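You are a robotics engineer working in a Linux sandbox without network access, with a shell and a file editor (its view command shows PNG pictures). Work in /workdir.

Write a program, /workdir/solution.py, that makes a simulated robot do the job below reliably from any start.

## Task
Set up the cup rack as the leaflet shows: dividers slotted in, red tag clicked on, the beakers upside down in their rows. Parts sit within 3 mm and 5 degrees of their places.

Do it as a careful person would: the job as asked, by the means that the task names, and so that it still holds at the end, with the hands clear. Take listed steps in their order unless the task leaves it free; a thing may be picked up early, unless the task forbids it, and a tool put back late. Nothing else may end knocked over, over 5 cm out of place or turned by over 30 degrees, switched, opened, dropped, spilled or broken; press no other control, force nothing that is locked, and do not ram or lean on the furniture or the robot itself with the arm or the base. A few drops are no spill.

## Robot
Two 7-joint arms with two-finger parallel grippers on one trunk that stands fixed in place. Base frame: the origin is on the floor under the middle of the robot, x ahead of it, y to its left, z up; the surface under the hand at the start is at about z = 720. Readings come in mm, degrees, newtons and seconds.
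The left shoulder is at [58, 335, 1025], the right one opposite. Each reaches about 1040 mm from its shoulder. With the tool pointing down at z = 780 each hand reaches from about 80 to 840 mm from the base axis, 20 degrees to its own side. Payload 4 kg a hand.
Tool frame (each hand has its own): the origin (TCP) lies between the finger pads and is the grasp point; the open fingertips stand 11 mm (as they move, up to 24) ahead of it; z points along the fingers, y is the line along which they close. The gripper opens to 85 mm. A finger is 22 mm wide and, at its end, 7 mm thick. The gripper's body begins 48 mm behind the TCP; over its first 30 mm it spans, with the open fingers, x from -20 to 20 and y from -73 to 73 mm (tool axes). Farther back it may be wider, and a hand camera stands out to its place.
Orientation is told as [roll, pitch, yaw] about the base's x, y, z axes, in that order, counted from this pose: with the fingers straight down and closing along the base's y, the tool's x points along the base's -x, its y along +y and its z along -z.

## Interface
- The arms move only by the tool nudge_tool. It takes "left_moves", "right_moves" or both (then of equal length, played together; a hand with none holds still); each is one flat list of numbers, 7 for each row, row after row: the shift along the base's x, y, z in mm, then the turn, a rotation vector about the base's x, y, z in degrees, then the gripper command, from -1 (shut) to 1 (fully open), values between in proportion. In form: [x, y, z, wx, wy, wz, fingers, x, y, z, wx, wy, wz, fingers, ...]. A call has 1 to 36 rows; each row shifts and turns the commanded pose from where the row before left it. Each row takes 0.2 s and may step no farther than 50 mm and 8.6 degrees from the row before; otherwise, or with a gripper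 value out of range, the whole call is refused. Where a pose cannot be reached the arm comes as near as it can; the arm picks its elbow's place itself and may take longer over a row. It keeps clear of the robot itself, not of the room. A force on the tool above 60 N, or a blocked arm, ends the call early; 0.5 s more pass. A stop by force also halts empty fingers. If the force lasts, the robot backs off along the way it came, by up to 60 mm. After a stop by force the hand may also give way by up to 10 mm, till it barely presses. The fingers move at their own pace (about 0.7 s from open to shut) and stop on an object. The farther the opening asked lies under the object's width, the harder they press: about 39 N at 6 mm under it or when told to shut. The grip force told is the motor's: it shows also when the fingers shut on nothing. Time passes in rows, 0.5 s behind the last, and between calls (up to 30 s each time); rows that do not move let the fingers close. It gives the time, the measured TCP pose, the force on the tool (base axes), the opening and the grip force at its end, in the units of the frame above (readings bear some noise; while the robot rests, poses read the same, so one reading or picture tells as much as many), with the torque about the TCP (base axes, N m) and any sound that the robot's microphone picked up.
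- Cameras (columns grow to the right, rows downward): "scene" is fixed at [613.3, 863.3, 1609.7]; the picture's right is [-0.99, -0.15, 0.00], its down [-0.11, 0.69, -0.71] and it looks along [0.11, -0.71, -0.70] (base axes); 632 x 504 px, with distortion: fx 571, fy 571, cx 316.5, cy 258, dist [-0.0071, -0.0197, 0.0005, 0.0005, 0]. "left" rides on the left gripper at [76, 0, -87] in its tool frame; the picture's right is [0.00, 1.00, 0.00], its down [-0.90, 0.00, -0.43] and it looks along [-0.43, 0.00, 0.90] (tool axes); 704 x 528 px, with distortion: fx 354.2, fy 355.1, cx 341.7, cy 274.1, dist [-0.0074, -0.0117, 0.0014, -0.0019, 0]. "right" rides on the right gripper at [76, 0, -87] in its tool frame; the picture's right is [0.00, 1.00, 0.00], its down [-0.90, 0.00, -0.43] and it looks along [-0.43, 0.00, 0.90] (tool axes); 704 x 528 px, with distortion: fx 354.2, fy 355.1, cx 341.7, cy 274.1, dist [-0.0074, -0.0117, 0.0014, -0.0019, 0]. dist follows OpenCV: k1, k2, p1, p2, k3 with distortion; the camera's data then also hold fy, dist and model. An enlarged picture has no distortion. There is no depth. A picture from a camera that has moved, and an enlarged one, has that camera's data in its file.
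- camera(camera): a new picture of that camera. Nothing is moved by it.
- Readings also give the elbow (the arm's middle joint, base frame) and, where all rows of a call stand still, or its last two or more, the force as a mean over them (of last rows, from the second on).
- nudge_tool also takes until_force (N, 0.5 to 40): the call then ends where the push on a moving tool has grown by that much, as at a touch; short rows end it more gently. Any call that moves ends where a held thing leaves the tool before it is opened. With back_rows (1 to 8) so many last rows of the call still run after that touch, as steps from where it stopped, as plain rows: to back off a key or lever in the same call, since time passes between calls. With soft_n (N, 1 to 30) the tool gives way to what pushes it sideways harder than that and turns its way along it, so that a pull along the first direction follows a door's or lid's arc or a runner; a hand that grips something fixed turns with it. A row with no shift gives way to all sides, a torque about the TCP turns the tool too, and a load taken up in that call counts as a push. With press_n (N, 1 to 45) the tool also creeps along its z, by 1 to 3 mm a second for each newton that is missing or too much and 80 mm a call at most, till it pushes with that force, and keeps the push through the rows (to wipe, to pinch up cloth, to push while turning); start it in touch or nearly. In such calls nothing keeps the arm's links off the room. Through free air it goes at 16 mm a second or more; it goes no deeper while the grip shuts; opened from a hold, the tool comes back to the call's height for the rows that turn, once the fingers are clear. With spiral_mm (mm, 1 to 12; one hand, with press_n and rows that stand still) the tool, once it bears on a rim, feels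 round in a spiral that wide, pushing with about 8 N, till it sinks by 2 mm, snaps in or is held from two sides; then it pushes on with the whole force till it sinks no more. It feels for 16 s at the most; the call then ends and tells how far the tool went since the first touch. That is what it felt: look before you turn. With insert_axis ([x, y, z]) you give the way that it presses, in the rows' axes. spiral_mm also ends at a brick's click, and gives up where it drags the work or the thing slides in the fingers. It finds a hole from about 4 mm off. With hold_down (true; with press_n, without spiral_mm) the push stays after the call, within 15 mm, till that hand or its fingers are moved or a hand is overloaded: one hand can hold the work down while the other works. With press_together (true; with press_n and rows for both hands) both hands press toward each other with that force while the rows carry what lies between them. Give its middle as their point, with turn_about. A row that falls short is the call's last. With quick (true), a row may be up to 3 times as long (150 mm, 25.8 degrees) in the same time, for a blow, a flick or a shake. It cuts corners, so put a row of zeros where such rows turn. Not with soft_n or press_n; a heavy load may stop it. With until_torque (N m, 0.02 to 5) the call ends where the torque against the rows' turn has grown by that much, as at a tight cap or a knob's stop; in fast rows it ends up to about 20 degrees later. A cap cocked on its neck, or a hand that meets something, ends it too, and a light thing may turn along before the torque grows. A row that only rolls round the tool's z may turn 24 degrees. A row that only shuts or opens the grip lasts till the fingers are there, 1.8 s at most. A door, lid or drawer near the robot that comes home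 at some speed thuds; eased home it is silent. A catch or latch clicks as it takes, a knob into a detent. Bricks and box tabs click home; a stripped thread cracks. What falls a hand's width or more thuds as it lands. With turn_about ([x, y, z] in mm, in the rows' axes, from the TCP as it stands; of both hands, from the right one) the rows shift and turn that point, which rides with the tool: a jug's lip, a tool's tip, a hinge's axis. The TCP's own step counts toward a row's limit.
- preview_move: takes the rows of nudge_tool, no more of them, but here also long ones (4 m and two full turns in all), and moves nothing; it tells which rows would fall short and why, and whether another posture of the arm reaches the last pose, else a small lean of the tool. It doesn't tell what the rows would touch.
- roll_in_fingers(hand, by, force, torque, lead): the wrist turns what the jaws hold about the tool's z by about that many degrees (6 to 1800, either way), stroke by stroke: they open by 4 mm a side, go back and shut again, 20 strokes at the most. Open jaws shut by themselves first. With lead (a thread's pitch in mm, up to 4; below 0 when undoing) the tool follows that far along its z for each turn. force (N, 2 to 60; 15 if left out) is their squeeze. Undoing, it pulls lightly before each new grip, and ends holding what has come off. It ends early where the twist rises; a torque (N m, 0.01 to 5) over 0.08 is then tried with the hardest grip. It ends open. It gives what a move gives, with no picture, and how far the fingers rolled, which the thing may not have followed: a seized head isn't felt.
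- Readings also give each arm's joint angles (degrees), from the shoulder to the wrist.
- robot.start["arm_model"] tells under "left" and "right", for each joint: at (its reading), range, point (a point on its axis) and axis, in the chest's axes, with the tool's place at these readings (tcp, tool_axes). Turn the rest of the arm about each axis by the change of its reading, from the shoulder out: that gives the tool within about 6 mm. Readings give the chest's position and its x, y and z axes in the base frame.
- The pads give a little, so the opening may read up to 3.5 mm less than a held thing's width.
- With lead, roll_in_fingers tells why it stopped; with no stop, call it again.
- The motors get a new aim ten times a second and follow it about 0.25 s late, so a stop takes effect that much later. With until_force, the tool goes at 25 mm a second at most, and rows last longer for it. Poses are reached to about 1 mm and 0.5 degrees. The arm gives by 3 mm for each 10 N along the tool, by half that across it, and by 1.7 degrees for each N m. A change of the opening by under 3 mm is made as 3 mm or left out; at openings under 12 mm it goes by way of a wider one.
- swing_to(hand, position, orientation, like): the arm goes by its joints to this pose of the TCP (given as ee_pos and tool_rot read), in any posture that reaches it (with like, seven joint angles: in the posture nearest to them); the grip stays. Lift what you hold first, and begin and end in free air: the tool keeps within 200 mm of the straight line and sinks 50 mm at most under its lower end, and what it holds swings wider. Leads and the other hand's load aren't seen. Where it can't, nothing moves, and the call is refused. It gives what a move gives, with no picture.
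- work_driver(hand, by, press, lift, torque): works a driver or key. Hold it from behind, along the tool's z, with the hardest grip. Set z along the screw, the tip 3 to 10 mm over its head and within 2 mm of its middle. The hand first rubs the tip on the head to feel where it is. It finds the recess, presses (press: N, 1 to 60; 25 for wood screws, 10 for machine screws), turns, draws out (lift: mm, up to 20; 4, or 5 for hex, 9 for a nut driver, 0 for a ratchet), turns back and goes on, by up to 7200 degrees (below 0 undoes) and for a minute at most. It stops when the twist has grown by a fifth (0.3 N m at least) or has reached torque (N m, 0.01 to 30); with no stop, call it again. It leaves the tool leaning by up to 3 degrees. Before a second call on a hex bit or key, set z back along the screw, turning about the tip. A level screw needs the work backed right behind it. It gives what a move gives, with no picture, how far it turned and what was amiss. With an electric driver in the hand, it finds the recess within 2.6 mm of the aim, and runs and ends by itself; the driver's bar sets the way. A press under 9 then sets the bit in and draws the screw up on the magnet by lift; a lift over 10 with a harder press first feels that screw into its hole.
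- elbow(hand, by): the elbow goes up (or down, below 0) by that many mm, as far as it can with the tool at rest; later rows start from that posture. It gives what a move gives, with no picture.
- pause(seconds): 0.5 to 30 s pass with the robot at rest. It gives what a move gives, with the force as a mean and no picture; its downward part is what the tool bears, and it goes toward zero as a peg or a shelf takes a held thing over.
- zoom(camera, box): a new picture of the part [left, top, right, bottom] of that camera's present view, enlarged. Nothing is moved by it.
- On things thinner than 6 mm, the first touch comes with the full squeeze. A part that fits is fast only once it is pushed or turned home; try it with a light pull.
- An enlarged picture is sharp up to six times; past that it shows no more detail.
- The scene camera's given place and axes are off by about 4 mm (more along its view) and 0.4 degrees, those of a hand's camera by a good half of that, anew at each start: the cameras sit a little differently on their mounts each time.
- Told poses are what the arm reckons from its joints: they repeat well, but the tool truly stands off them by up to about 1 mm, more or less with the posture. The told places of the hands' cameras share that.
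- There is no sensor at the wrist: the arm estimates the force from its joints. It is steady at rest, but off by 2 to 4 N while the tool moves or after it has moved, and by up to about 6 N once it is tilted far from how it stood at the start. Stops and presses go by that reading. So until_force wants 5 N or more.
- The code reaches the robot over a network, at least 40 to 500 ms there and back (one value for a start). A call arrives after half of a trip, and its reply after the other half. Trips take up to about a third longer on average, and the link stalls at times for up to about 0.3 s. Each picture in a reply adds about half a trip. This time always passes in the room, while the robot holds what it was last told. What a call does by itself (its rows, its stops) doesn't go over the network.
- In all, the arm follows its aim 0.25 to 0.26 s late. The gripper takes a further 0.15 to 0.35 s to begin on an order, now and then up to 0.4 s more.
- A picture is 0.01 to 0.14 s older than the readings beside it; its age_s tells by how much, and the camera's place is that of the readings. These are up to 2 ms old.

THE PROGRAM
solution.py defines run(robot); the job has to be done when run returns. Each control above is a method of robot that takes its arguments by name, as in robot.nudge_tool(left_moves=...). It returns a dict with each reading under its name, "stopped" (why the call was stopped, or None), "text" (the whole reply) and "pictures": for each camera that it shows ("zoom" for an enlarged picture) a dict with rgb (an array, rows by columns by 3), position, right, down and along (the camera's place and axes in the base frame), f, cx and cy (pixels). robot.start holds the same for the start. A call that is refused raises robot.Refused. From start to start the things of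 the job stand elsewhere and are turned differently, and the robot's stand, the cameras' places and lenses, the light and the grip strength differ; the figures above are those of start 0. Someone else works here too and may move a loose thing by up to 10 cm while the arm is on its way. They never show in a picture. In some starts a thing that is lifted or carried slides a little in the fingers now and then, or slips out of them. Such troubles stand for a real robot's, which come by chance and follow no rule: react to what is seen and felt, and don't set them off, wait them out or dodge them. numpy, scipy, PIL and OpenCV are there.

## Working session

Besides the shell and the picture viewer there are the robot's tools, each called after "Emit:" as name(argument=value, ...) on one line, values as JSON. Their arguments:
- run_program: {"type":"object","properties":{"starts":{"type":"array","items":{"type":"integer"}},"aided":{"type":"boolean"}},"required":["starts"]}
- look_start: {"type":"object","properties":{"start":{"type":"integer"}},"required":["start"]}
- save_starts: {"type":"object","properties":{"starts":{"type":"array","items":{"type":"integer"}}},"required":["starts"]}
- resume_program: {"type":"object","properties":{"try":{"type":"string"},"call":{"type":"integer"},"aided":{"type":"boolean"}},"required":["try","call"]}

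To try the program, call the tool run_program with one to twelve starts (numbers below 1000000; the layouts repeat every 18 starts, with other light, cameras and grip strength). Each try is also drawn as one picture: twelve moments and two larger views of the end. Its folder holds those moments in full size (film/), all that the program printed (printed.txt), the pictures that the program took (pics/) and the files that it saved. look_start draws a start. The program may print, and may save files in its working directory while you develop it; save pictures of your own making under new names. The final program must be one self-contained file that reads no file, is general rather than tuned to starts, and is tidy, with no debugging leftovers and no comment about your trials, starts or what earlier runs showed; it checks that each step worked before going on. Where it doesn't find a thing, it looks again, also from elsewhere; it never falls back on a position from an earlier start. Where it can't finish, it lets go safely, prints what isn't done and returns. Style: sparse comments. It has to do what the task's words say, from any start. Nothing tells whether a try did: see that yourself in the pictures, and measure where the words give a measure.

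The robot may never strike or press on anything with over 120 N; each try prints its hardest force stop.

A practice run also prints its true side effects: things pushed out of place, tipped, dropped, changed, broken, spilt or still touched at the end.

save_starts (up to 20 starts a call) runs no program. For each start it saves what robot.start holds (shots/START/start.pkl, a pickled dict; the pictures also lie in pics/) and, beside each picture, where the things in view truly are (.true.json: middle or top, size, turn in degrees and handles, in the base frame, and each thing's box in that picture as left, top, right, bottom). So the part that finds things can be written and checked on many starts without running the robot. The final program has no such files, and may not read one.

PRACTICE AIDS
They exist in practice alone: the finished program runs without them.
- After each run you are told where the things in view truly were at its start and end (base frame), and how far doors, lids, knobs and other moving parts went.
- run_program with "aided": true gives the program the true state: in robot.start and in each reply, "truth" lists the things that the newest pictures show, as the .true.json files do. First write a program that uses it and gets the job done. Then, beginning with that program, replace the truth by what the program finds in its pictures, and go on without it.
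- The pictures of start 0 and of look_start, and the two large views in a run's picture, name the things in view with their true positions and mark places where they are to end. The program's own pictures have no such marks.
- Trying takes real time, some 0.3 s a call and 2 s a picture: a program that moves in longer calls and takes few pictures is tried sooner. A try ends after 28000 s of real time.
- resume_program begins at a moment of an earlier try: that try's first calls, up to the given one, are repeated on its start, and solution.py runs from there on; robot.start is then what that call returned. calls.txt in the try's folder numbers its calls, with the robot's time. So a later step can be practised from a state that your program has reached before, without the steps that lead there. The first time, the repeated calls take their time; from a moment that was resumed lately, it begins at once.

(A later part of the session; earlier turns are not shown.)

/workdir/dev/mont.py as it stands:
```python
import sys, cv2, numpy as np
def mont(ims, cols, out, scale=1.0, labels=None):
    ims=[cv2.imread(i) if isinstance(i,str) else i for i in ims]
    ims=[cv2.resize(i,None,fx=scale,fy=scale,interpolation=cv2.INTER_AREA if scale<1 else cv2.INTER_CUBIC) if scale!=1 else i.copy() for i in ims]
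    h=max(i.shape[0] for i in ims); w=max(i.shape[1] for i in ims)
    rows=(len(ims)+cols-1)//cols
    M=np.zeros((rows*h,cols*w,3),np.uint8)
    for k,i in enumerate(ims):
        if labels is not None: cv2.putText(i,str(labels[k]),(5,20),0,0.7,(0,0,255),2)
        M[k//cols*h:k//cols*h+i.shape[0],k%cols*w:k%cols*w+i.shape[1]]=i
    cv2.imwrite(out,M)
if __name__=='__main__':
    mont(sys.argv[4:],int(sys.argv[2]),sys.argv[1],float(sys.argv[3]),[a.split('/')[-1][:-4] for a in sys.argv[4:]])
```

View /tmp/m.png

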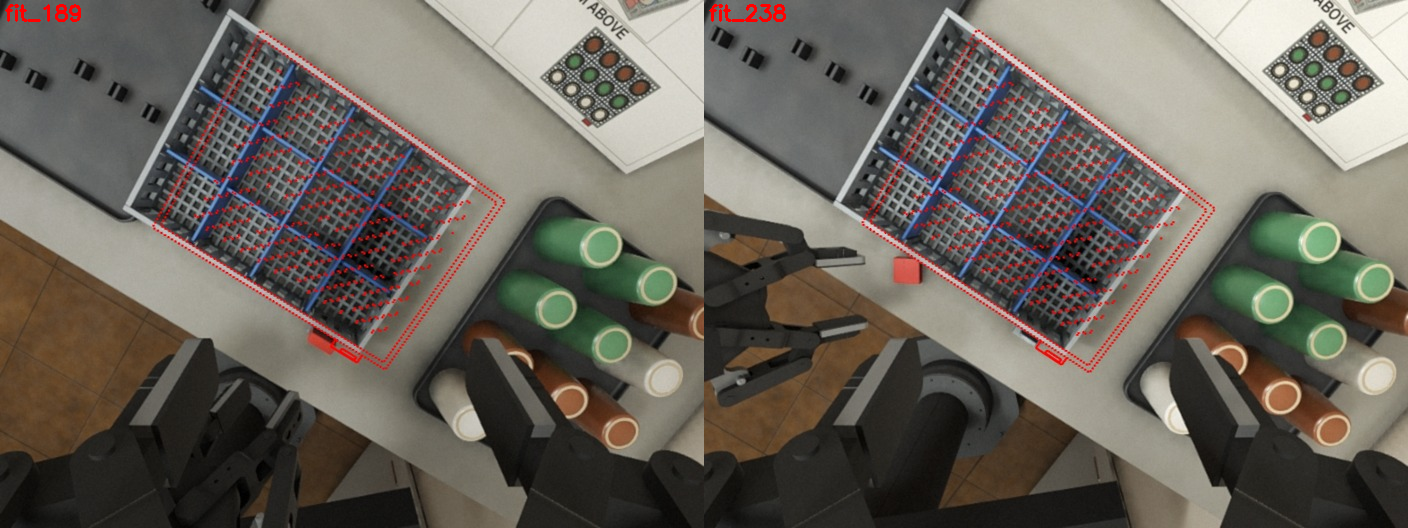

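```bash
cd /workdir && wc -l dev/src/*.py && cat dev/src/i_job.py
```

```text
   137 dev/src/a_geom.py
   282 dev/src/b_model.py
   186 dev/src/c_view.py
   386 dev/src/d_find.py
   223 dev/src/e_plan.py
   161 dev/src/f_body.py
   210 dev/src/g_survey.py
   319 dev/src/h_grasp.py
   618 dev/src/i_job.py
  2522 total


# ---------------------------------------------------------------- handling parts

# Expected errors along and about a part's own axes: as it is held, and as it sits in the rack.
HELD = {**dict.fromkeys(DIVIDERS, (6, 0.7, 6, 0.2, 5, 0.3)), **dict.fromkeys(ROWS, (4, 4, 2, 0, 0, 0)), "tag": (1, 3, 3, 8, 0.5, 0.5)}
SEATED = {**dict.fromkeys(DIVIDERS, (0.2, 0.5, 4, 0.5, 2, 0.2)), **dict.fromkeys(ROWS, (4, 4, 0.5, 0, 0, 0)), "tag": (2, 2, 3, 2, 2, 2)}
DOWN = [0.0, 0.0, -1.0]


@dataclass(eq=False)
class Load:
    """A part in the fingers; unless it was a stray, with its former pose and the tool's poses from there."""
    arm: Arm
    part: Part
    hold: Hold
    origin: np.ndarray = None
    path: list = None

    @property
    def held(self):
        return self.arm.width > self.arm.opening + 1.5

    @property
    def pose(self):
        return self.arm.pose @ inverse(self.hold.pose)

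    def lies_at(self, pose):
        self.part.pose, self.hold.pose = pose, inverse(pose) @ self.arm.pose
        if self.part.kind in DIVIDERS:
            self.arm.cargo = local(self.hold.pose, np.linspace(-X, X, len(BEAD_RADII)) * self.part.half)[None]


class Hands(Survey):
    """Takes, carries and lets go of parts."""

    def __init__(self, robot):
        super().__init__(robot)
        self.load, self.misses, self.rng = None, 0, np.random.default_rng(0)

    def grip(self, arm, part, hold):
        """Goes the last bit to the part and closes on it."""
        grasp = frame(arm.lag()) @ part.pose @ hold.pose @ frame(1.2 * part.stray * Z)
        self.reach(arm, [grasp], SLOW, until_force=8)
        self.move(arm, [grasp], opening=hold.squeeze)
        if part.kind in DIVIDERS and arm.width < hold.width - 4:
            # Pressed at its edges, a leaning divider swivels till the pads have its faces.
            self.move(arm, [arm.aim], opening=0)
            part.pose, hold = swivelled(part, arm.pose), replace(hold, width=2 * part.half[1])
        self.misses += 1
        if not -min(6, 0.6 * hold.width) < arm.width - hold.width < min(2.5 + 3 * part.stray, 0.75 * hold.width):
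            raise Trouble("the fingers did not close on it")
        self.misses, self.world.drawn = 0, []
        self.load = Load(arm, part, replace(hold, width=arm.width))
        self.load.lies_at(part.pose)
        arm.hanging = overhang(part, hold)

    def take(self, ways):
        """Picks a part up and brings it over its goal; gives that goal, or None if no way is open."""
        way = ways and self.approach(ways, ways[0].about[2].opening)
        if not way:
            return None
        world, arm, (part, goal, hold) = self.world, way.arm, way.about
        if part.stray or clearance(sweep(held_skin(part, hold), way.poses[1:]), self.other(arm).solids()).min() < 60:
            self.rest(self.other(arm), way.beads)
        freedom = (4, 4, 2, 0, 0, 0) if part.kind in ROWS and not part.stray else STANDING
        view, screens = self.view(arm), world.solids(part)[1:]
        pose, share = fit_part([view], part, freedom, (6, 4, 2), screens, level=True)
        log("take", part.kind, arm.side, f"cost {way.cost:.1f}", show(part.pose), "->", show(pose), f"share {share:.2f}", "hold", show(hold.pose), hold.width)  #DBG
        self.mark(part.kind, part.place)
        if share > 0.55:
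            part.pose = pose
        elif not (part.stray and coloured(view, part, screens)):
            world.loose.remove(part)
            self.stands = [spot for spot in self.stands if not close_to(spot, [part.place], 10)]
            raise Trouble("it is not where it was taken to be")
        grasp = part.pose @ hold.pose
        world.tried.append(grasp)
        self.reach(arm, [backed(grasp, 30)], opening=hold.opening)
        self.grip(arm, part, hold)
        rise = 0 if almost_there(part, goal) else headroom(world, part, hold, way.poses[2:5])
        path = [raised(pose, rise) for pose in way.poses[2:5]]
        path[0] = frame((grasp - way.poses[1])[:3, 3] * [1, 1, 0]) @ path[0]
        world.loose.remove(part)
        if not part.stray:
            self.load.origin, self.load.path = part.pose, path
            if part.kind in DIVIDERS and not self.in_rack(part.place):
                world.clips += clip_solids(part.pose)
        log("  gripped at", self.clock)  #DBG
        self.reach(arm, [raised(grasp, min(50 if part.stray else 15, path[0][2, 3] - grasp[2, 3]))], SLOW, until_force=25)
        world.tried.pop()
        self.reach(arm, path[:1], LADEN)
        self.reach(arm, path[1:], LADEN)
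        return goal

    def take_anyhow(self, part, goals):
        """Takes a part with whatever hold there is."""
        choices = list(any_holds(part, self.world.solids(part), self.world.parts(part)))
        return self.take(transfers(self.world, self.arms, part, goals, choices))

    def drag(self, part):
        """Draws a part into the open."""
        way = self.approach(drags(self.world, self.arms, part), 0)
        if way is None:
            raise Trouble("no arm can get at it")
        arm, (_, touch, end) = way.arm, way.poses
        log("drag", show(touch), (end - touch)[:3, 3])  #DBG
        self.world.drawn.append(unit((end - touch)[:3, 3]))
        self.reach(arm, [raised(touch, 15)])
        self.move(arm, [raised(touch, -5)], SLOW, until_force=5)
        self.move(arm, [frame((end - touch)[:3, 3]) @ arm.aim], SLOW, press_n=7, insert_axis=DOWN)
        self.reach(arm, [raised(arm.aim, 40)], LADEN)
        self.mark(part.kind, part.place + (end - touch)[:3, 3])

    def sight_aloft(self, views):
        """Measures how the load sits in the fingers; tells whether that is about as it was taken to be."""
        load, part, expected = self.load, self.load.part, self.load.pose

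        def fit_from(pose):
            return fit_part(views, replace(part, pose=pose), part.freedom(5), (8, 5, 3), slack=2)

        pose, share = fit_from_afar(fit_from, expected, part.freedom(12), 0.8)
        if share < 0.55:
            # It may have swung between the pads.
            swings = [fit_from(pivoted(expected, apply(load.arm.pose, 15 * Z), angle * load.arm.pose[:3, 1])) for angle in range(-90, 91, 6)]
            swung_pose, swung_share = fit_from_afar(fit_from, max(swings, key=lambda f: f[1])[0], part.freedom(12), 0.8)
            pose, share = (swung_pose, swung_share) if swung_share > share + 0.15 else (pose, share)
        log("  in the air", show(inverse(expected) @ pose), share)  #DBG
        if share < 0.35:
            raise Trouble("it is not in the fingers as it should be")
        flipped = part.kind in DIVIDERS and upside_down(views, replace(part, pose=pose), [])
        load.lies_at(pose @ FLIP if flipped else pose)
        return part.pose[:3, 2] @ expected[:3, 2] > np.cos(np.radians(15))

    def hand_over(self, goals):
        """Passes the load to the other hand, unless it turns out to sit otherwise in the fingers."""
        load, part = self.load, self.load.part
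        giver, taker = load.arm, self.other(load.arm)
        self.rest(taker)
        pose, hold, lookout = meeting(self.world, giver, taker, part, load.hold, goals, self.rng)
        log("hand over", show(pose), show(hold.pose))  #DBG
        way = self.approach([Way(giver, [pose @ load.hold.pose])], swings=False)
        way = way and plan(self.world, [Way(taker, [lookout])], self.arms, firm=True, swings=False)
        if way is None:
            raise Trouble("the hands can't meet")
        self.enter(way, FULL_OPENING)
        try:
            views = [self.view(giver), self.view(taker)]
            if not self.sight_aloft(views):
                return
            part.pose, _ = fit_part(views[1:], part, (2, 2, 2, 0, 0, 0), (4, 3))
            self.reach(taker, [part.pose @ hold.pose @ frame(-55 * Z)], LADEN, hold.opening + 12, until_force=8)
            self.grip(taker, part, hold)
        finally:
            idle = self.other(self.load.arm)
            idle.unload()
            self.move(idle, [idle.aim], opening=min(max(idle.width + 20, 30), FULL_OPENING))
            self.reach(idle, [idle.aim @ frame(-60 * Z)], (10, 2))
            self.move(idle, [idle.aim @ frame(-50 * Z)])
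            self.rest(idle)

    def carry(self, goals, regrip):
        """Brings the load over one of the goals, from hand to hand as far as need be; gives that goal."""
        self.load.part.stray, self.load.path = True, None
        self.load.arm.hanging = overhang(self.load.part, self.load.hold)
        unable = []
        for attempt in range(10):
            try:
                if self.other(self.load.arm) in unable:
                    # That hand only holds it this time, so that the other gets its turn.
                    unable.clear()
                    self.hand_over([])
                elif regrip or attempt:
                    self.hand_over(goals)
            except Trouble as trouble:
                log("  hand over failed:", trouble)  #DBG
                if not self.load.held:
                    raise trouble
            arm, part, hold = self.load.arm, self.load.part, self.load.hold
            cost_at = hold_costs(self.world, part)
            ways = [Way(arm, delivery(arm, part, goal, hold), cost_at(arm, raised(goal, 2), hold), goal) for goal in goals]
            way = self.approach([way for way in ways if way.cost < np.inf])
            if way:
                return way.about
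            if (regrip or attempt) and (goals[0] @ hold.pose)[2, 2] < -0.5:
                unable.append(arm)
        raise Trouble("no arm can bring it there")

    def lower(self, target, by, force, via=()):
        """Lowers the held part towards a height over its target; gives the height at which it ends."""
        arm = self.load.arm
        last = via[-1] if via else arm.aim
        self.move(arm, [*via, raised(last, target[2, 3] + by - last[2, 3])], SLOW, until_force=force)
        if not self.load.held:
            raise Trouble("it left the fingers")
        return arm.pose[2, 3] - target[2, 3]

    def feel_in(self, target):
        """Feels for the slot under the part; gives the height at which it ends, infinite if it slid off to the side."""
        arm = self.load.arm
        self.move(arm, [arm.aim], press_n=12, spiral_mm=3, insert_axis=DOWN)
        miss = arm.pose[:3, 3] - target[:3, 3]
        return miss[2] if np.linalg.norm(miss[:2]) < 5 else np.inf

    def release(self):
        arm, opening = self.load.arm, self.load.hold.opening
        push = arm.pose[2, 3] - arm.aim[2, 3]
        if push > 3:
            self.move(arm, [raised(arm.aim, push - 1.5)], SLOW)
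        self.move(arm, [arm.aim], opening=opening)
        self.load = None
        arm.unload()
        self.reach(arm, [backed(arm.aim, 30)], (10, 2))
        self.reach(arm, [clear_of(arm, raised(arm.aim, 10), 0)])

    def set_down(self, goal):
        """Lets the held part go on the table or a tray."""
        arm, kind = self.load.arm, self.load.part.kind
        target = goal @ self.load.hold.pose
        self.reach(arm, [raised(target, arm.aim[2, 3] - target[2, 3]), raised(target, 25)], LADEN, until_force=10)
        if self.lower(target, -2, 7) > 8 and kind in DIVIDERS:
            self.feel_in(target)
        self.mark(kind, goal[:3, 3])
        self.release()

    def put_back(self):
        """Returns the load the way it came; a stray, or what can't be returned, is laid aside."""
        load, arm = self.load, self.load.arm
        path, load.path = load.path, None
        if load.held:
            self.rest(self.other(arm))
        if load.held and path:
            passed = np.argmin([np.dot(apart(arm.aim, pose), (1, 3)) for pose in path])
            back = [raised(arm.aim, max(0, path[passed][2, 3] - arm.aim[2, 3])), *path[passed::-1]]
            if load.part.kind in DIVIDERS:
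                # An end may hang low, since it can swing in the fingers.
                back = [clear_of(arm, pose, arm.hanging + 15) for pose in back] + back[-1:]
            self.reach(arm, back, LADEN)
            return self.set_down(load.origin)
        if load.held:
            self.lay_aside()
        self.mark(load.part.kind, load.pose[:3, 3] * [1, 1, 0] + (TABLE + 15) * Z)
        self.release()

    def lay_aside(self):
        """Lowers the load onto a tray, or a divider into the rack, where there is most room."""
        load, arm, world = self.load, self.load.arm, self.world
        arm.hanging = overhang(replace(load.part, stray=True), load.hold)
        spots = [store + [x, y, 0] for store in self.stores.values() for x, y in grid((-50, 0, 50), (-60, 0, 60))]
        spots += [world.rack[:3, 3] + 50 * Z] * (load.part.kind in DIVIDERS)
        poses = [placed_at(tool_pose(spot, heading(spot - arm.shoulder), 10) @ inverse(load.hold.pose), spot) for spot in spots]
        ways = [Way(arm, [lifted(pose @ load.hold.pose, arm.hanging)], 300 / max(clearance(pose[:3, 3], world.parts()), 10)) for pose in poses]
        try:
            self.approach(ways)
        finally:
            if load.held:
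                self.move(arm, [raised(arm.aim, TABLE - load.part.outskirts(load.pose)[:, 2].min())], SLOW, until_force=6)

    def clear_hands(self):
        """Puts back what is still held, and lifts the open hands."""
        if self.load:
            self.put_back()
        for arm in self.arms:
            arm.unload()
            if lifted(arm.aim)[2, 3] > arm.aim[2, 3] + 1:
                self.move(arm, [arm.aim], opening=min(max(arm.opening, arm.width + 10), FULL_OPENING))
                self.reach(arm, [backed(arm.aim, 20), clear_of(arm, backed(arm.aim, 25), 0)], LADEN)


# ---------------------------------------------------------------- the job

class Job(Hands):
    def refit_rack(self, view, screens=(), landmarks=()):
        """The rack as this view shows it; its mesh may mislead a single fit, so each wall and divider has a say."""
        screens, rack = self.world.parts() + list(screens), self.world.rack
        landmarks = [edges.only(view.shows(apply(rack, edges.points + 3 * Z), screens)) for edges in landmarks]
        level = frame((*rack[:2, 3], TABLE), heading(rack[:3, 0]) * Z)
        dividers = [seat for seat in self.world.seats if seat.filled and seat.kind in DIVIDERS]
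        fits, witnesses = [], [(0.2, outline(view, seat.kind, level @ seat.pose), seat.pose) for seat in dividers]
        witnesses += [(0.1, edges, np.eye(4)) for edges in RIM_SIDES]
        for shifts, lifts in ((range(-6, 7, 3), [0]), (range(-16, 17, 4), [0]), (range(-8, 9, 4), (-7, 7))):
            poses, shares = zip(*(fit_rack(view, level @ frame(shift), screens, landmarks) for shift in grid(shifts, shifts, lifts)))
            merits = np.array([share - 0.005 * apart(pose, level)[0] for pose, share in zip(poses, shares)])
< truncated lines 295-328 >
...(self, arm, part, both):
        """Views of a part near the rack, which is measured anew: the hand's own, and with `both` the other's."""
        world, views = self.world, [self.view(arm)]
        rack = self.refit_rack(views[0], [part.solid()], world.landmarks())
        if rack is None:
            raise Trouble("the rack is no longer where it was")
        world.rack = rack
        if both:
            points = part.outskirts()
            view = self.view(self.other(arm), np.vstack([points + 25 * Z, points - 50 * Z]))
            seen = self.refit_rack(view, [part.solid()], world.landmarks()) if view.shows(points).mean() > 0.25 else None
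            if seen is not None:
                view.shift(rack @ inverse(seen))
                views.append(view)
        return views

    def sight_held(self, wary):
        """Measures how the part sits in the fingers, if `wary` a beaker's lean too; tells whether it is upright."""
        load, arm, part = self.load, self.load.arm, self.load.part
        part.pose, freedom, both = load.pose, np.array(HELD[part.kind]), wary or part.kind not in ROWS
        if both:
            self.side_view(arm, part.outskirts(), arm.pose[:3, 1])
        views = self.rack_views(arm, part, both)
        if wary and part.kind in ROWS and load.held:
            pose, share = fit_lean(views, part, arm.pose[:3, 1])
            if share > 0.5 and pose[2, 2] < np.cos(np.radians(3.5)):
                load.lies_at(pose)
                return False
            views = views[:1]
        pose, share = fit_from_afar(lambda at: fit_part(views, replace(part, pose=at), freedom, (8, 5, 3, 1.5)), part.pose, 2 * freedom, 0.65)
        if part.kind not in ROWS and len(views) == 1:
            # One view tells little about the distance.
            sight = unit(part.place - views[0].eye)
            pose = frame((part.place - pose[:3, 3]) @ sight * sight) @ pose
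        log("  held", show(inverse(part.pose) @ pose), f"share {share:.2f} views {len(views)}")  #DBG
        if share < 0.45 or not load.held:
            raise Trouble("it is not in the fingers as it should be")
        flipped = part.kind in DIVIDERS and upside_down(views, replace(part, pose=pose), arm.solids())
        load.lies_at(pose @ FLIP if flipped else pose)
        return not flipped

    def press_home(self):
        """Pushes the tag harder and harder, giving way to the side, till it is heard to snap."""
        arm = self.load.arm
        start, idle = arm.aim, arm.force
        for _ in range(20):
            push = arm.force - idle
            if self.snapped or push[2] > 45 or self.move(arm, [frame((*0.15 * push[:2], -3)) @ arm.aim], (1.5, 2))["stopped"]:
                break
        self.move(arm, [placed_at(start, arm.pose[:3, 3])], SLOW)

    def hover(self, pose):
        """Lines the tool up over the pose, and only then goes down to it."""
        arm = self.load.arm
        self.reach(arm, [raised(pose, max(0.0, arm.aim[2, 3] - pose[2, 3])), pose], LADEN)

    def feel_on(self, target, height, least):
        """Feels for the slot, twice at most, while the part rests higher than `least`."""
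        for _ in range(2):
            height = self.feel_in(target) if least < height < np.inf else height
        log("  height", height)  #DBG
        return height

    def insert_divider(self, goal):
        """One end goes in first and is drawn to its wall, so that the other can't catch on the rim."""
        arm, hold, half = self.load.arm, self.load.hold.pose, self.load.part.half
        far, rim, target = np.sign(hold[0, 0]), RACK_RIM - RACK_FLOOR, goal @ hold

        def tool(shift, over_rim, dip):
            edge = frame((far * shift, 0, rim + over_rim - half[2]), -far * np.degrees(dip / half[0]) * Y)
            return goal @ edge @ frame(half[2] * Z) @ hold

        over = tool(1.5, 14, 7)
        self.hover(over)
        trim = self.settle(arm, over)
        # Once level, it goes to and fro, so that neither end rubs on the way down.
        steps = [(1.5, 0, 7), (-3, 0, 7), (-2, -8, 0), (0.7, -8, 0), (0.7, -9, 0), (-1, -10, 0)]
        height = self.lower(target, -2, 8, [trim @ tool(*step) for step in steps])
        return self.feel_on(target, height, rim - 8) <= rim - 8 and self.lower(target, -8, 18) < 7

    def insert_tag(self, goal):
        arm, target = self.load.arm, goal @ self.load.hold.pose
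        over = raised(target, min(arm.aim[2, 3] - target[2, 3], 25))
        self.hover(over)
        self.settle(arm, over)
        self.snapped = False
        if self.feel_on(target, self.lower(target, -2, 8), 8) <= 8:
            self.press_home()
        return self.snapped

    def insert_beaker(self, goal):
        arm = self.load.arm
        target = frame(-arm.drift) @ goal @ self.load.hold.pose
        height = arm.aim[2, 3] - target[2, 3]
        self.hover(raised(target, min(height, 52)))
        if height > 10 and self.lower(target, 6, 8) > 15:
            return False
        self.settle(arm, target)
        return self.lower(target, -3, 7) < 15

    def goals(self, seat):
        return [self.world.rack @ seat.pose @ turn for turn in alike(seat.kind)]

    def ways_to(self, seat, parts):
        goals = [(0.0, goal) for goal in self.goals(seat)]
        return [way for part in parts for way in transfers(self.world, self.arms, part, goals, holds(seat.kind))]

    def effort(self, seat, tag):
        way = None if tag.stray else plan(self.world, self.ways_to(seat, [tag]), self.arms)
        return way.cost if way else np.inf

    def ready_tag(self, seat):
        """Finds the tag, and lays it otherwise if it can't well be brought onto the tongue as it lies."""
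        world = self.world
        for tries_left in (3, 2, 1, 0):
            world.loose = [p for p in world.loose if p.kind != "tag"]
            tag = self.find("tag")
            if tag is None:
                raise Absence("it was not found")
            effort = self.effort(seat, tag)
            log("effort", effort)  #DBG
            if effort < 10 or not tries_left:
                return
            world.loose.remove(tag)
            spots = [np.array([x, y, TABLE + 6]) for x, y, _ in apply(world.rack, grid((-90, -20, 25), [-150], [0]))]
            spots = [tag.place] * (not tag.stray) + [p for p in spots if clearance(p + 10 * Z, world.solids()[1:]) > 12]
            poses = [frame(spot, (heading(world.rack[:3, 0]) + turn) * Z) @ frame(turn=90 * X) for spot in spots for turn in range(0, 360, 30)]
            efforts = [self.effort(seat, Part("tag", pose)) for pose in poses]
            world.loose.append(tag)
            log("efforts", np.reshape(efforts, (-1, 12)))  #DBG
            goals = [(efforts[k], poses[k] @ turn) for k in np.argsort(efforts)[:10] if efforts[k] < effort - 2 for turn in alike("tag")]
            if not goals:
                return
            goal = self.take_anyhow(tag, goals)
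            self.drag(tag) if goal is None else self.set_down(goal)

    def free(self, part):
        """Makes room round a part that can't be gripped."""
        standing = [p for p in self.loose(ROWS if part.kind in ROWS else [part.kind]) if not p.stray and close_to(p.place, [part.place], 110)]
        if standing:
            nearest = min(standing, key=lambda p: np.linalg.norm(p.place - part.place))
            self.fill(next(s for s in self.world.seats if s.kind == nearest.kind and not s.filled), [nearest])
        else:
            self.drag(part)

    def candidates(self, seat):
        """The parts that may go into the seat; those that are in the way or astray come first."""
        if seat.kind == "tag":
            self.ready_tag(seat)
        parts = sorted(self.loose([seat.kind]), key=lambda p: np.linalg.norm(local(self.world.rack @ seat.pose, p.place)))
        if not parts:
            raise Absence("it was not found")
        return [p for p in parts if self.in_rack(p.place)][:1] or [p for p in parts if p.stray] or parts

    def fetch(self, seat, parts):
        """Brings one of the parts over the seat; gives the pose that it is to have there."""
        goal = self.take(self.ways_to(seat, parts))
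        if goal is not None:
            return goal
        if seat.kind == "tag":
            raise Trouble("no arm can bring it there")
        parts[0].stray = True
        if self.misses > 2 or all(self.take_anyhow(part, [(0.0, part.pose)]) is None for part in parts if part.stray):
            self.misses = 0
            self.free(parts[0])
            raise Trouble("it had to be freed first")
        return self.carry(self.goals(seat), regrip=True)

    def fill(self, seat, parts):
        world = self.world
        inside = inverse(world.rack) @ self.fetch(seat, parts)
        wary = self.load.part.stray
        insert = self.insert_beaker if seat.kind in ROWS else self.insert_divider if seat.kind in DIVIDERS else self.insert_tag
        for _ in range(4):
            arm, part, over = self.load.arm, self.load.part, self.load.arm.aim
            part.stray, arm.hanging = False, 2 * part.half[2]
            upright = self.sight_held(wary)
            target = world.rack @ inside @ self.load.hold.pose
            if not upright or seat.kind in DIVIDERS and not in_reach(arm, [raised(target, over[2, 3] - target[2, 3])], 4):
                inside = inverse(world.rack) @ self.carry(self.goals(seat), regrip=False)
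            elif insert(world.rack @ inside):
                break
            else:
                self.reach(arm, [raised(arm.aim, over[2, 3] - arm.aim[2, 3])], (10, 2))
                wary = True
        else:
            raise Trouble("it does not go in")
        self.release()
        self.mark(seat.kind, apply(world.rack, inside[:3, 3]))
        views = self.rack_views(arm, Part(seat.kind, world.rack @ inside), seat.kind not in ROWS)
        if not self.confirm(seat, views):
            raise Trouble("it is not to be seen in its place")
        if seat.kind in ROWS:
            # A hand misses in much the same way each time.
            arm.drift += 0.3 * np.clip(world.rack[:3, :3] @ (seat.seen - seat.pose[:3, 3]), -2, 2) * [1, 1, 0]

    def confirm(self, seat, views):
        """Tells whether the views show the seat's part there; a beaker that stands too far off is loose again."""
        part = Part(seat.kind, self.world.rack @ seat.pose)
        seat.filled = False
        pose, share = fit_part(views, part, SEATED[seat.kind], (6, 4, 2), [] if seat.kind in ROWS else self.world.solids())
        log("seated", seat.name, show(inverse(part.pose) @ pose), f"share {share:.2f}")  #DBG
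        there = share > 0.5 and (part.outskirts(pose) - part.outskirts())[:, 2].max() < 6
        seat.seen = local(self.world.rack, pose[:3, 3]) if there and seat.kind in ROWS else None
        if seat.seen is not None and not close_to(pose[:3, 3], [part.place], seat.play):
            self.world.loose.append(Part(seat.kind, pose))
            seat.play = min(seat.play + 0.15, 2.6)
        else:
            seat.filled = there
        return there

    def survey_rack(self):
        """A view of the rack from above, in which it is measured anew."""
        view = self.look_down(self.world.rack[:3, 3] + 50 * Z)
        rack = view and self.refit_rack(view)
        if rack is None:
            return self.locate_rack(self.world.rack[:3, 3])
        self.world.rack = rack
        self.note_patches(view)
        return view

    def recover(self, seat):
        """Frees the hands and takes stock of the rack and of the parts that are due."""
        self.clear_hands()
        self.world.loose = [p for p in self.world.loose if not self.in_rack(p.place) and p.kind != "tag"]
        view = self.survey_rack()
        if seat.kind == "tag":
            tag = self.snapped and self.find("tag")
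            if tag:
                self.world.loose.remove(tag)
                seat.filled = close_to(local(self.world.rack, tag.place), [seat.pose[:3, 3]], 7)
            return
        kinds = ROWS if seat.kind in ROWS else DIVIDERS
        self.note(self.look_down(self.stores[kinds]), kinds)
        self.note(view, kinds)
        for kind in sorted(kinds, key=lambda k: k != seat.kind):
            while self.missing([kind]) > 0 and self.find(kind):
                pass

    def complete(self, seat):
        """Fills the seat, taking stock anew after whatever goes wrong."""
        troubled, patience = False, 14
        patience = globals().get("PATIENCE", patience)  #DBG
        troubled = not seat.filled and globals().pop("RECOVER", False)  #DBG
        while patience > 0 and not seat.filled:
            try:
                if troubled:
                    self.recover(seat)
                if not seat.filled:
                    self.fill(seat, self.candidates(seat))
                troubled, patience = False, patience - 1
            except Exception as trouble:
                print(f"{seat.name}: {trouble}")
                if not isinstance(trouble, Trouble): import traceback; log(traceback.format_exc()); print("Traceback")  #DBG
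                log(f"TROUBLE {seat.name}: {trouble}")  #DBG
                checkpoint(self, "trouble")  #DBG
                troubled, patience = True, patience - getattr(trouble, "weight", 1)
        if not seat.filled:
            raise Trouble(f"the {seat.name} could not be put in")

    def assemble(self):
        """Fills the seats in their order, and in the end sets right the beakers that were nudged."""
        for seat in self.world.seats:
            if not seat.filled: checkpoint(self)  #DBG
            self.complete(seat)
            if globals().get("UNTIL") == seat.name: return  #DBG
        checkpoint(self)  #DBG
        for _ in range(3):
            view = self.survey_rack()
            beakers = [s for s in self.world.seats if s.filled and s.kind in ROWS]
            for seat in beakers:
                if view.shows(apply(self.world.rack @ seat.pose, ring_edges(seat.kind).points)).mean() > 0.5:
                    self.confirm(seat, [view])
            if all(seat.filled for seat in beakers):
                return
            for seat in beakers:
                self.complete(seat)

    def withdraw(self):
        self.clear_hands()
        for arm in self.arms:
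            self.rest(arm)


def run(robot):
    job = Job(robot)  #FINAL
    job = begin(robot)  #DBG
    try:
        if job.world.rack is None:  #DBG
            job.take_stock()  #DBG
        job.take_stock()  #FINAL
        job.assemble()
        audit(job)  #DBG
    except Exception as trouble:
        print(f"stopped: {trouble}")
        import traceback; log(traceback.format_exc()); print("Traceback")  #DBG
    try:
        job.withdraw()
    except Trouble as trouble:
        print(f"the hands may not be clear: {trouble}")
    undone = [seat.name for seat in job.world.seats if not seat.filled]
    print("not done: " + ", ".join(undone) if undone else "the rack is set up")
```

```bash
cd /workdir && cat dev/lib.py && cat dev/build.py
```

```text
import glob,json,pickle,sys,os,time
for f in sorted(glob.glob('/workdir/dev/src/*.py')): exec(compile(open(f).read(),f,'exec'))
sys.path.insert(0,'/workdir/dev')
from mont import mont
from base import load
def yaw(P): return round(float(heading(P[:3,0])),2)
def draw(view,items,im=None,s=1):
    if im is None:
        im=np.ascontiguousarray(view.rgb[...,::-1]).astype(np.uint8)
        if s!=1: im=cv2.resize(im,None,fx=s,fy=s,interpolation=cv2.INTER_CUBIC)
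    for pts,c in items:
        for u,v in (view.project(pts)+0.5)*s-0.5:
            if abs(u)<5000 and abs(v)<5000: cv2.circle(im,(int(u*16),int(v*16)),10,c,-1,cv2.LINE_AA,4)
    return im
def part_pts(view,p):
    e=ring_edges(p.kind) if p.kind in ROWS else outline(view,p.kind,p.pose)
    return apply(p.pose,e.points)
def offline(path, joints=None):
    d=pickle.load(open(path,'rb'))
    class R:
        start=d['start']
        class Refused(Exception): pass
    b=(globals().get('Job') or Survey)(R)
    w=b.world
    w.rack,w.tray=d['rack'],d['tray']; w.loose=[Part(k,p) for k,p in d['loose']]; w.room=ConvexHull(d['room'])
    for a,q in zip(b.arms,joints or d['joints']): setq(a,q)
    return b
def setq(a,q):
    a.joints=np.array(q,float); a.pose=a.aim=a.chain(a.joints[None])[0][0]
def why(b,ways):
    for arm in b.arms:
        own=[w for w in ways if w.arm is arm and in_reach(arm,w.poses)]
        if not own: continue
        tried,tr,reached=led(arm,own)
        o=b.other(arm)
        c,near,beads=track_costs(b.world,arm,tr,o.beads(o.joints))
        for k,w in enumerate(tried):
            print(arm.side,w.poses[0][:3,3].round(),k%2,'reach',reached[k],'cost %.1f'%c[k],'near %.0f'%near[k],'slack %.0f'%arm.slack(tr[k]).min(),'room %.0f'%(-b.world.outside(beads[k])+15-BEAD_RADII).min(),'trunk %.0f'%(TRUNK[0].distance(beads[k])-BEAD_RADII).min(),'step %.0f'%abs(np.diff(tr[k],axis=0)).max(),tr[k,-1].round())
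exec(open('/workdir/dev/x_dbg.py').read().split('def checkpoint')[0])
def state(run,i=-1):
    return _rich(pickle.load(open(sorted(glob.glob(f'/workdir/runs/{run}/state_*.pkl'))[i],'rb')))
def desc(w):
    e=lambda p: Rotation.from_matrix(p[:3,:3]@np.diag([1.,-1,-1])).as_euler('ZYX',degrees=True)[:2].round()
    return w and f"{w.arm.side[0]} c{w.cost:.1f} {e(w.poses[1])}->{e(w.poses[-1])} at {w.poses[-1][:3,3].round()}{' SWING' if w.posture is not None else ''}"
log=print
import re
def joints_at(job,run,call):
    for l in open(f'/workdir/runs/{run}/log.txt'):
        if l.startswith('  #') and 'q [' in l:
            if int(l[3:].split()[0])>call: break
            setq(job.arms['right' in l[:30]],[float(x) for x in re.search(r'q \[(.*?)\]',l).group(1).split()])
def views_of(run, job=None):
    """views by call number"""
    calls=[l.split() for l in open(f'/workdir/runs/{run}/calls.txt')]
    calls=[(int(c[0]),c[3]) for c in calls if len(c)>3 and c[3] in('zoom','camera')]
    pics=[p for p in sorted(glob.glob(f'/workdir/runs/{run}/pics/*.png')) if not os.path.basename(p).startswith('000')]
    calls=calls[-len(pics):]
    return {n:p for (n,_),p in zip(calls,pics)}
def try_study(job,kind,place,views,out=None):
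    it=iter(views); job.close_look=lambda *a: next(it,None)
    p=job.study(kind,np.array(place,float)); print('  =>',p and (p.kind,show(p.pose),p.stray))
    if out and p:
        fs=[]
        for i,v in enumerate(views):
            cv2.imwrite(f'/tmp/s{i}.png',draw(v,[(apply(p.pose,outline(v,p.kind,p.pose).points),(0,255,255))])); fs.append(f'/tmp/s{i}.png')
        os.system(f'python3 /workdir/dev/mont.py {out} {min(len(fs),3)} 0.8 '+' '.join(fs))
    return p
def ckpt(run,name): return _rich(pickle.load(open(f'/workdir/runs/{run}/{name}.pkl','rb')))
def true_view(job,path):
    """a saved picture with the camera error and jaws of the arm that took it"""
    pic=load(path); v=View(pic); log_=open(os.path.dirname(path)+'/../calls.txt').read()
    best=None
    for arm in job.arms:
        lens=frame(arm.lens.eye); lens[:3,:3]=arm.lens.axes
        cam=frame(v.eye); cam[:3,:3]=v.axes
        tool=cam@inverse(lens)
        if best is None or SIDE_OF.get(path)==arm.side: best=(arm,tool)
    arm,tool=best
    return View(pic,tool[:3,:3]@arm.camera_error,jaw_solids(tool,85) if 'zoom' not in path else [])
SIDE_OF={}
def run_views(run,job,ns):
    V=views_of(run); side={}; last='left'
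    for l in open(f'/workdir/runs/{run}/log.txt'):
        if l.startswith('  #'): side[int(l[3:].split()[0])+1]=l.split()[3]
    for n in ns: SIDE_OF[V[n]]=side.get(n,'left')
    return [true_view(job,V[n]) for n in ns]
import glob,sys,re,base64
args=sys.argv[1:]
final='--final' in args
state=[a for a in args if a.endswith('.pkl')]
extra=[a for a in args if a.endswith('.py')]
s=''.join(open(f).read() for f in sorted(glob.glob('/workdir/dev/src/*.py'))+([] if final else ['/workdir/dev/x_dbg.py'])+extra)
s=''.join(l.replace('  #FINAL','') for l in s.splitlines(True) if not l.rstrip().endswith('#DBG' if final else '#FINAL'))
if state: s+='\nSTATE = %r\n'%base64.b64encode(open(state[0],'rb').read())
for a in args:
    if '=' in a: s+='\n'+a+'\n'
compile(s,'solution.py','exec')
open('/workdir/solution.py','w').write(s)
print(len(s.splitlines()),'lines')
```

```bash
cd /workdir && sed -n 280,332p dev/src/i_job.py && cat dev/src/g_survey.py
```

```text
        witnesses += [(0.1, edges, np.eye(4)) for edges in RIM_SIDES]
        for shifts, lifts in ((range(-6, 7, 3), [0]), (range(-16, 17, 4), [0]), (range(-8, 9, 4), (-7, 7))):
            poses, shares = zip(*(fit_rack(view, level @ frame(shift), screens, landmarks) for shift in grid(shifts, shifts, lifts)))
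            merits = np.array([share - 0.005 * apart(pose, level)[0] for pose, share in zip(poses, shares)])
            for weight, edges, inside in witnesses:
                edges = edges.only(view.shows(apply(level @ inside, edges.points), screens, 0))
                if len(edges.points) > 20:
                    merits += weight * contrast(view, edges, [pose @ inside for pose in poses])
            fits.append(max(zip(merits, shares, poses), key=lambda f: f[0]))
            _, share, pose = max(fits, key=lambda f: f[0])
            if share > 0.65:
                break
        log("  rack", show(pose), f"share {share:.2f}")  #DBG
        return pose if share > 0.5 else None

    def side_view(self, arm, points, across):
        """Brings the other hand's camera to where it sees the points, roughly along `across`."""
        other, target = self.other(arm), points.mean(0)
        screens = arm.solids() + self.world.solids()

        def drawback(eye):
            sight = unit(target - eye)
            return 10 * hidden(eye, points, screens, 2).mean() + 6 * (1 - abs(sight @ across)) + np.linalg.norm(target - eye) / 200

        ways = []
        for azimuth, slant, distance in itertools.product(range(0, 360, 15), (30, 45, 58, 70), (260, 350, 450, 600)):
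            eye = target - distance * tool_pose(target, azimuth, slant)[:3, 2]
            poses = [aimed(eye, target, azimuth + turn) for turn in (-22, 0, 22)]
            poses = [p for p in poses if in_reach(other, [p]) and lifted(p)[2, 3] == p[2, 3]]
            ways += [Way(other, [p], cost) for cost in ([drawback(eye)] if poses else []) for p in poses]
        way = plan(self.world, ways, self.arms, firm=True, spare=np.vstack([arm.now, arm.now - 60 * Z]), swings=False)
        pixel = other.lens.project(local(other.pose, target))
        aiming = (abs(pixel / other.lens.size - [0.5, 0.35]) < 0.3).all()
        log("  side view", way and (way.poses[0][:3, 3], round(way.cost, 1)), "now", aiming, round(drawback(apply(other.pose, CAMERA)), 1))  #DBG
        if way and not (aiming and drawback(apply(other.pose, CAMERA)) < way.cost):
            self.enter(way, FULL_OPENING)

    def rack_views(self, arm, part, both):
        """Views of a part near the rack, which is measured anew: the hand's own, and with `both` the other's."""
        world, views = self.world, [self.view(arm)]
        rack = self.refit_rack(views[0], [part.solid()], world.landmarks())
        if rack is None:
            raise Trouble("the rack is no longer where it was")
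        world.rack = rack
        if both:
            points = part.outskirts()
            view = self.view(self.other(arm), np.vstack([points + 25 * Z, points - 50 * Z]))
            seen = self.refit_rack(view, [part.solid()], world.landmarks()) if view.shows(points).mean() > 0.25 else None
            if seen is not None:
                view.shift(rack @ inverse(seen))
                views.append(view)
        return views



# ---------------------------------------------------------------- taking stock

DIVIDER_TOP, BEAKER_TOP = TABLE + TRAY_FLOOR + 42, TABLE + TRAY_FLOOR + 74


def densest(view, layer, z):
    """The places within reach where a colour is densest, the best first."""
    image, points = view.flat(layer, frame((500, 0, z)), (500, 1100), 4)
    density = ndimage.gaussian_filter(image * (np.linalg.norm(points[..., :2], axis=-1) < 1050), 18)
    peaks = (density == ndimage.maximum_filter(density, 50)) & (density > 0.04)
    return list(points[peaks][np.argsort(-density[peaks])][:2])


class Survey(Body):
    """Finds the things and keeps the world up to date."""

    def __init__(self, robot):
        super().__init__(robot)
        self.stores, self.stands = {}, None
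        self.hints, self.last = {kind: [] for kind in HALF}, {}

    def loose(self, kinds):
        return [p for p in self.world.loose if p.kind in kinds]

    def missing(self, kinds):
        return sum(s.kind in kinds and not s.filled for s in self.world.seats) - len(self.loose(kinds))

    def in_rack(self, place):
        return self.world.rack is not None and (abs(local(self.world.rack, place)[:2]) < RACK_HALF).all()

    def scene(self):
        return View(self.call("camera", camera="scene")["pictures"]["scene"])

    def overviews(self):
        """Wide views, each from somewhere else."""
        yield self.scene()
        for arm in self.arms:
            self.rest(arm)
        yield self.scene()
        for arm, angle in itertools.product(self.arms, (0, -45, 45)):
            place = arm.shoulder + apply(frame(turn=angle * Z), (430, 0, 60))
            if self.world.outside(place) < -110 and self.approach([Way(arm, [tool_pose(place, angle, 45)])], FULL_OPENING):
                yield self.view(arm)

    def mark(self, kind, place):
        """Remembers where a part of this kind was last had."""
        self.hints[kind], self.last[kind] = [], place

    def note_patches(self, view, kinds=("tag",)):
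        """Remembers where the view shows the colour of a part that is missing."""
        for kind in kinds:
            if self.missing([kind]) > 0:
                self.hints[kind] = Evidence(view, kind, self.world).places() + self.hints[kind]

    def note(self, view, kinds):
        """Takes over the parts of these kinds that the view shows standing."""
        world = self.world
        if view is None:
            return
        found = find_beakers(view, BEAKER_TOP) if kinds == ROWS else find_dividers(view, DIVIDER_TOP)
        # A part that isn't where one stood at first may lean, and needs a close look.
        moved = [p for p in found if self.stands is not None and not close_to(p.place, self.stands, 8)]
        found = [p for p in found if p not in moved]
        for old in self.loose(kinds):
            top = apply(old.pose, grid((-old.half[0] - 15, old.half[0] + 15), (-30, 30), [old.half[2]]))
            gone = view.shows(top).all() and not coloured(view, old)
            if old.stray or gone or close_to(old.place, [p.place for p in found], old.half[1] + 15):
                world.loose.remove(old)
        world.loose += found
        if found:
            world.admit(np.vstack([apply(p.pose, grid((-1, 1), [0], [0]) * max(0, p.half[0] - 40)) for p in found]))
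        if found and world.rack is None:
            self.note_tray(view, kinds)
        self.note_patches(view, ("tag",) if world.rack is None else kinds)
        for part in moved:
            if not close_to(part.place, [p.place for p in world.loose + world.seated() if p.kind == part.kind], 12):
                self.hints[part.kind].append(part.place)
                self.last[part.kind] = part.place
        log("noted", [(p.kind, *p.place.round().astype(int).tolist()) for p in found])  #DBG

    def note_tray(self, view, kinds):
        """The tray lies about centred under its parts."""
        parts = self.loose(kinds)
        middle, size, yaw = cv2.minAreaRect(np.vstack([p.outskirts()[:, :2] for p in parts]).astype(np.float32))
        guess = frame((*middle, TABLE), (yaw + 90 * (size[1] > size[0])) * Z)
        pose, share = fit_from_afar(lambda at: fit_tray(view, at, [p.solid() for p in parts]), guess, (25, 25, 0, 0, 0, 4), 0.6)
        log("  tray", show(guess), show(pose), share)  #DBG
        if share > 0.5:
            self.world.trays[kinds] = pose

    def find_store(self, kinds, layer, z):
        """Finds the beakers or the dividers by their colour and then one by one."""
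        for overview in self.overviews():
            self.note_patches(overview)
            for place in densest(overview, layer, z):
                self.world.admit([place * [0.9, 0.9, 1]])
                self.note(self.look_down(place), kinds)
                if self.loose(kinds):
                    self.stores[kinds] = np.array([*np.mean([p.place for p in self.loose(kinds)], axis=0)[:2], z])
                    return self.restock(kinds)
        raise Trouble(f"the {'beakers' if kinds == ROWS else 'dividers'} were not found")

    def restock(self, kinds):
        """Looks over their tray from one place after another while some are missing."""
        for shift in ((0, 0), (-90, 0), (0, 120), (90, 0), (0, -90)):
            place = self.stores[kinds] + [*shift, 0]
            if self.missing(kinds) > 0 and self.world.outside(place) < 0:
                self.note(self.look_down(place), kinds)

    def locate_rack(self, place):
        for shift in ((0, 0), (-80, 0), (0, 120), (0, -120), (80, 0)):
            view = self.look_down(place + [*shift, 0])
            pose = view and find_rack(view)
            log("rack", pose is not None and show(pose))  #DBG
            if pose is not None:
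                self.world.rack = pose
                self.note_patches(view)
                self.world.admit(apply(pose, grid((-100, 100), (-100, 80), [0])))
                return view
        raise Trouble("the rack was not found")

    def take_stock(self):
        self.find_store(ROWS, "is green", BEAKER_TOP - 30)
        self.find_store(DIVIDERS, "is blue", DIVIDER_TOP - 10)
        self.locate_rack((self.stores[ROWS] + self.stores[DIVIDERS]) / 2)
        self.stands = [p.place for p in self.world.loose]

    def close_look(self, points, eyes):
        """An enlarged, slanting view of the points, from a side that is open and away from these eyes."""
        place, size = points.mean(0), np.ptp(points, axis=0).max()
        ways = []
        for arm in self.arms:
            solids = self.world.solids() + self.other(arm).solids()
            for azimuth, slant in itertools.product(range(0, 360, 30), (15, 30, 45)):
                sight = tool_pose(place, azimuth, slant)[:3, 2]
                eye = place + sight / sight[2] * (TABLE + 250 + 0.2 * size - place[2])
                novelty = min([np.linalg.norm(unit(eye - place) - unit(e - place)) for e in eyes], default=0)
                cost = 8 * hidden(eye, points + 2 * Z, solids).mean() - 7 * min(novelty, 0.9) + slant / 60
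                for turn in (-45, 0, 45):
                    pose = lifted(aimed(eye, place, heading(place - arm.shoulder) + turn))
                    ways.append(Way(arm, [pose], cost + abs(turn) / 45 + 8 * hidden(eye, points, jaw_solids(pose, FULL_OPENING)).mean()))
        way = self.approach(ways, FULL_OPENING)
        return way and self.view(way.arm, place + (points - place) * (1 + 60 / size))

    def study(self, kind, place):
        """The part of this kind's colour that lies near the place in any way; None if there is none."""
        kinds = DIVIDERS if kind in DIVIDERS else (kind,)
        search, screens = Silhouettes(self.world, kinds[0], place), self.world.solids()[1:]
        points = place + grid((-1, 0, 1), (-1, 0, 1), (0, 1)) * [*[0.8 * max(HALF[kind]) + 20] * 2, 90 if kind in ROWS else 30]
        # Much else looks whitish, and a white beaker may look dark inside.
        least_vote, least_share = (0.2, 0.62) if kind == "white" else (0.12, 0.45)
        cells = [Part(kind, self.world.rack @ s.pose, True) for s in self.world.seats if kind in ROWS and s.kind in ROWS and not s.filled]
        rivals = cells = [cell for cell in cells if close_to(place, [cell.place], 55)]
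        share = 0.0
        for look in range(4):
            view = self.close_look(points, [v.eye for v in search.views])
            if view is None:
                break
            search.add(view)
            guesses, votes = zip(*map(search.best, kinds))
            covers = [vote * HALF[k][0] * (1 if self.missing([k]) > 0 else 0.9) for k, vote in zip(kinds, votes)]
            part = guesses[np.argmax(covers)]
            log("  study", part.kind, show(part.pose), "votes", np.round(votes, 2).tolist(), np.array(covers), "eye", view.eye)  #DBG
            if max(votes) < least_vote and not look and kind == "white":
                continue
            if max(votes) < least_vote:
                return None
            if look:
                verdicts = ways_round(search.views, part, screens)
                for rival in rivals:
                    if verdicts[0][1] < 0.8 and rival.kind == part.kind:
                        verdicts = max(verdicts, ways_round(search.views, rival, screens), key=lambda v: v[0][1])
                part, share, sign = verdicts[0]
                rivals = [part] + cells
                log("    ", show(part.pose), [f"{v[1]:.2f} {v[2]:.1f}" for v in verdicts])  #DBG
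                clear = share > 0.7 and sign > verdicts[1][2] + 1.3 and sum(cover > 0.9 * max(covers) for cover in covers) == 1
                if clear and (look > 1 or not self.world.settled(part).stray):
                    break
            points = part.solid().skin(part.half.max() / 2)
        return self.world.settled(part) if share > least_share else None

    def sightings(self, kind):
        """Where this kind's colour was seen, where the part was last had, and then where its colour is seen anew."""
        world, last = self.world, [self.last[kind]] if kind in self.last else []

        def nearest(places, count):
            places = [p for p in places if world.afield(p) < 150]
            places = sorted(places, key=lambda p: sum(np.linalg.norm((p - q)[:2]) for q in last))
            return [p for i, p in enumerate(places) if not close_to(p, places[:i], 50)][:count]

        hints = nearest(self.hints[kind], 3)
        yield from hints + [p for p in last if not close_to(p, hints, 50)]
        spots = apply(world.rack, [(0, -60, 0), (-200, -40, 0), (200, -40, 0), (0, 120, 0), (-330, 0, 0), (330, 0, 0)])
        for view in itertools.chain(map(self.look_down, nearest(spots[world.outside(spots) < 0], 6)), self.overviews()):
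            yield from nearest(Evidence(view, kind, world).places(), 2) if view else []

    def find(self, kind):
        """Searches for a missing part; None if it isn't found, or if one was heard to break."""
        for place in [] if self.breakage else self.sightings(kind):
            part = self.study(kind, place)
            if part:
                log("found", part.kind, show(part.pose), "stray" * part.stray, "mouth", heading(-part.pose[:3, 2]))  #DBG
                if kind == "tag" and kind not in self.last:
                    self.world.admit([part.place])
                self.world.loose.append(part)
                self.mark(kind, part.place)
                return part
        return None
```

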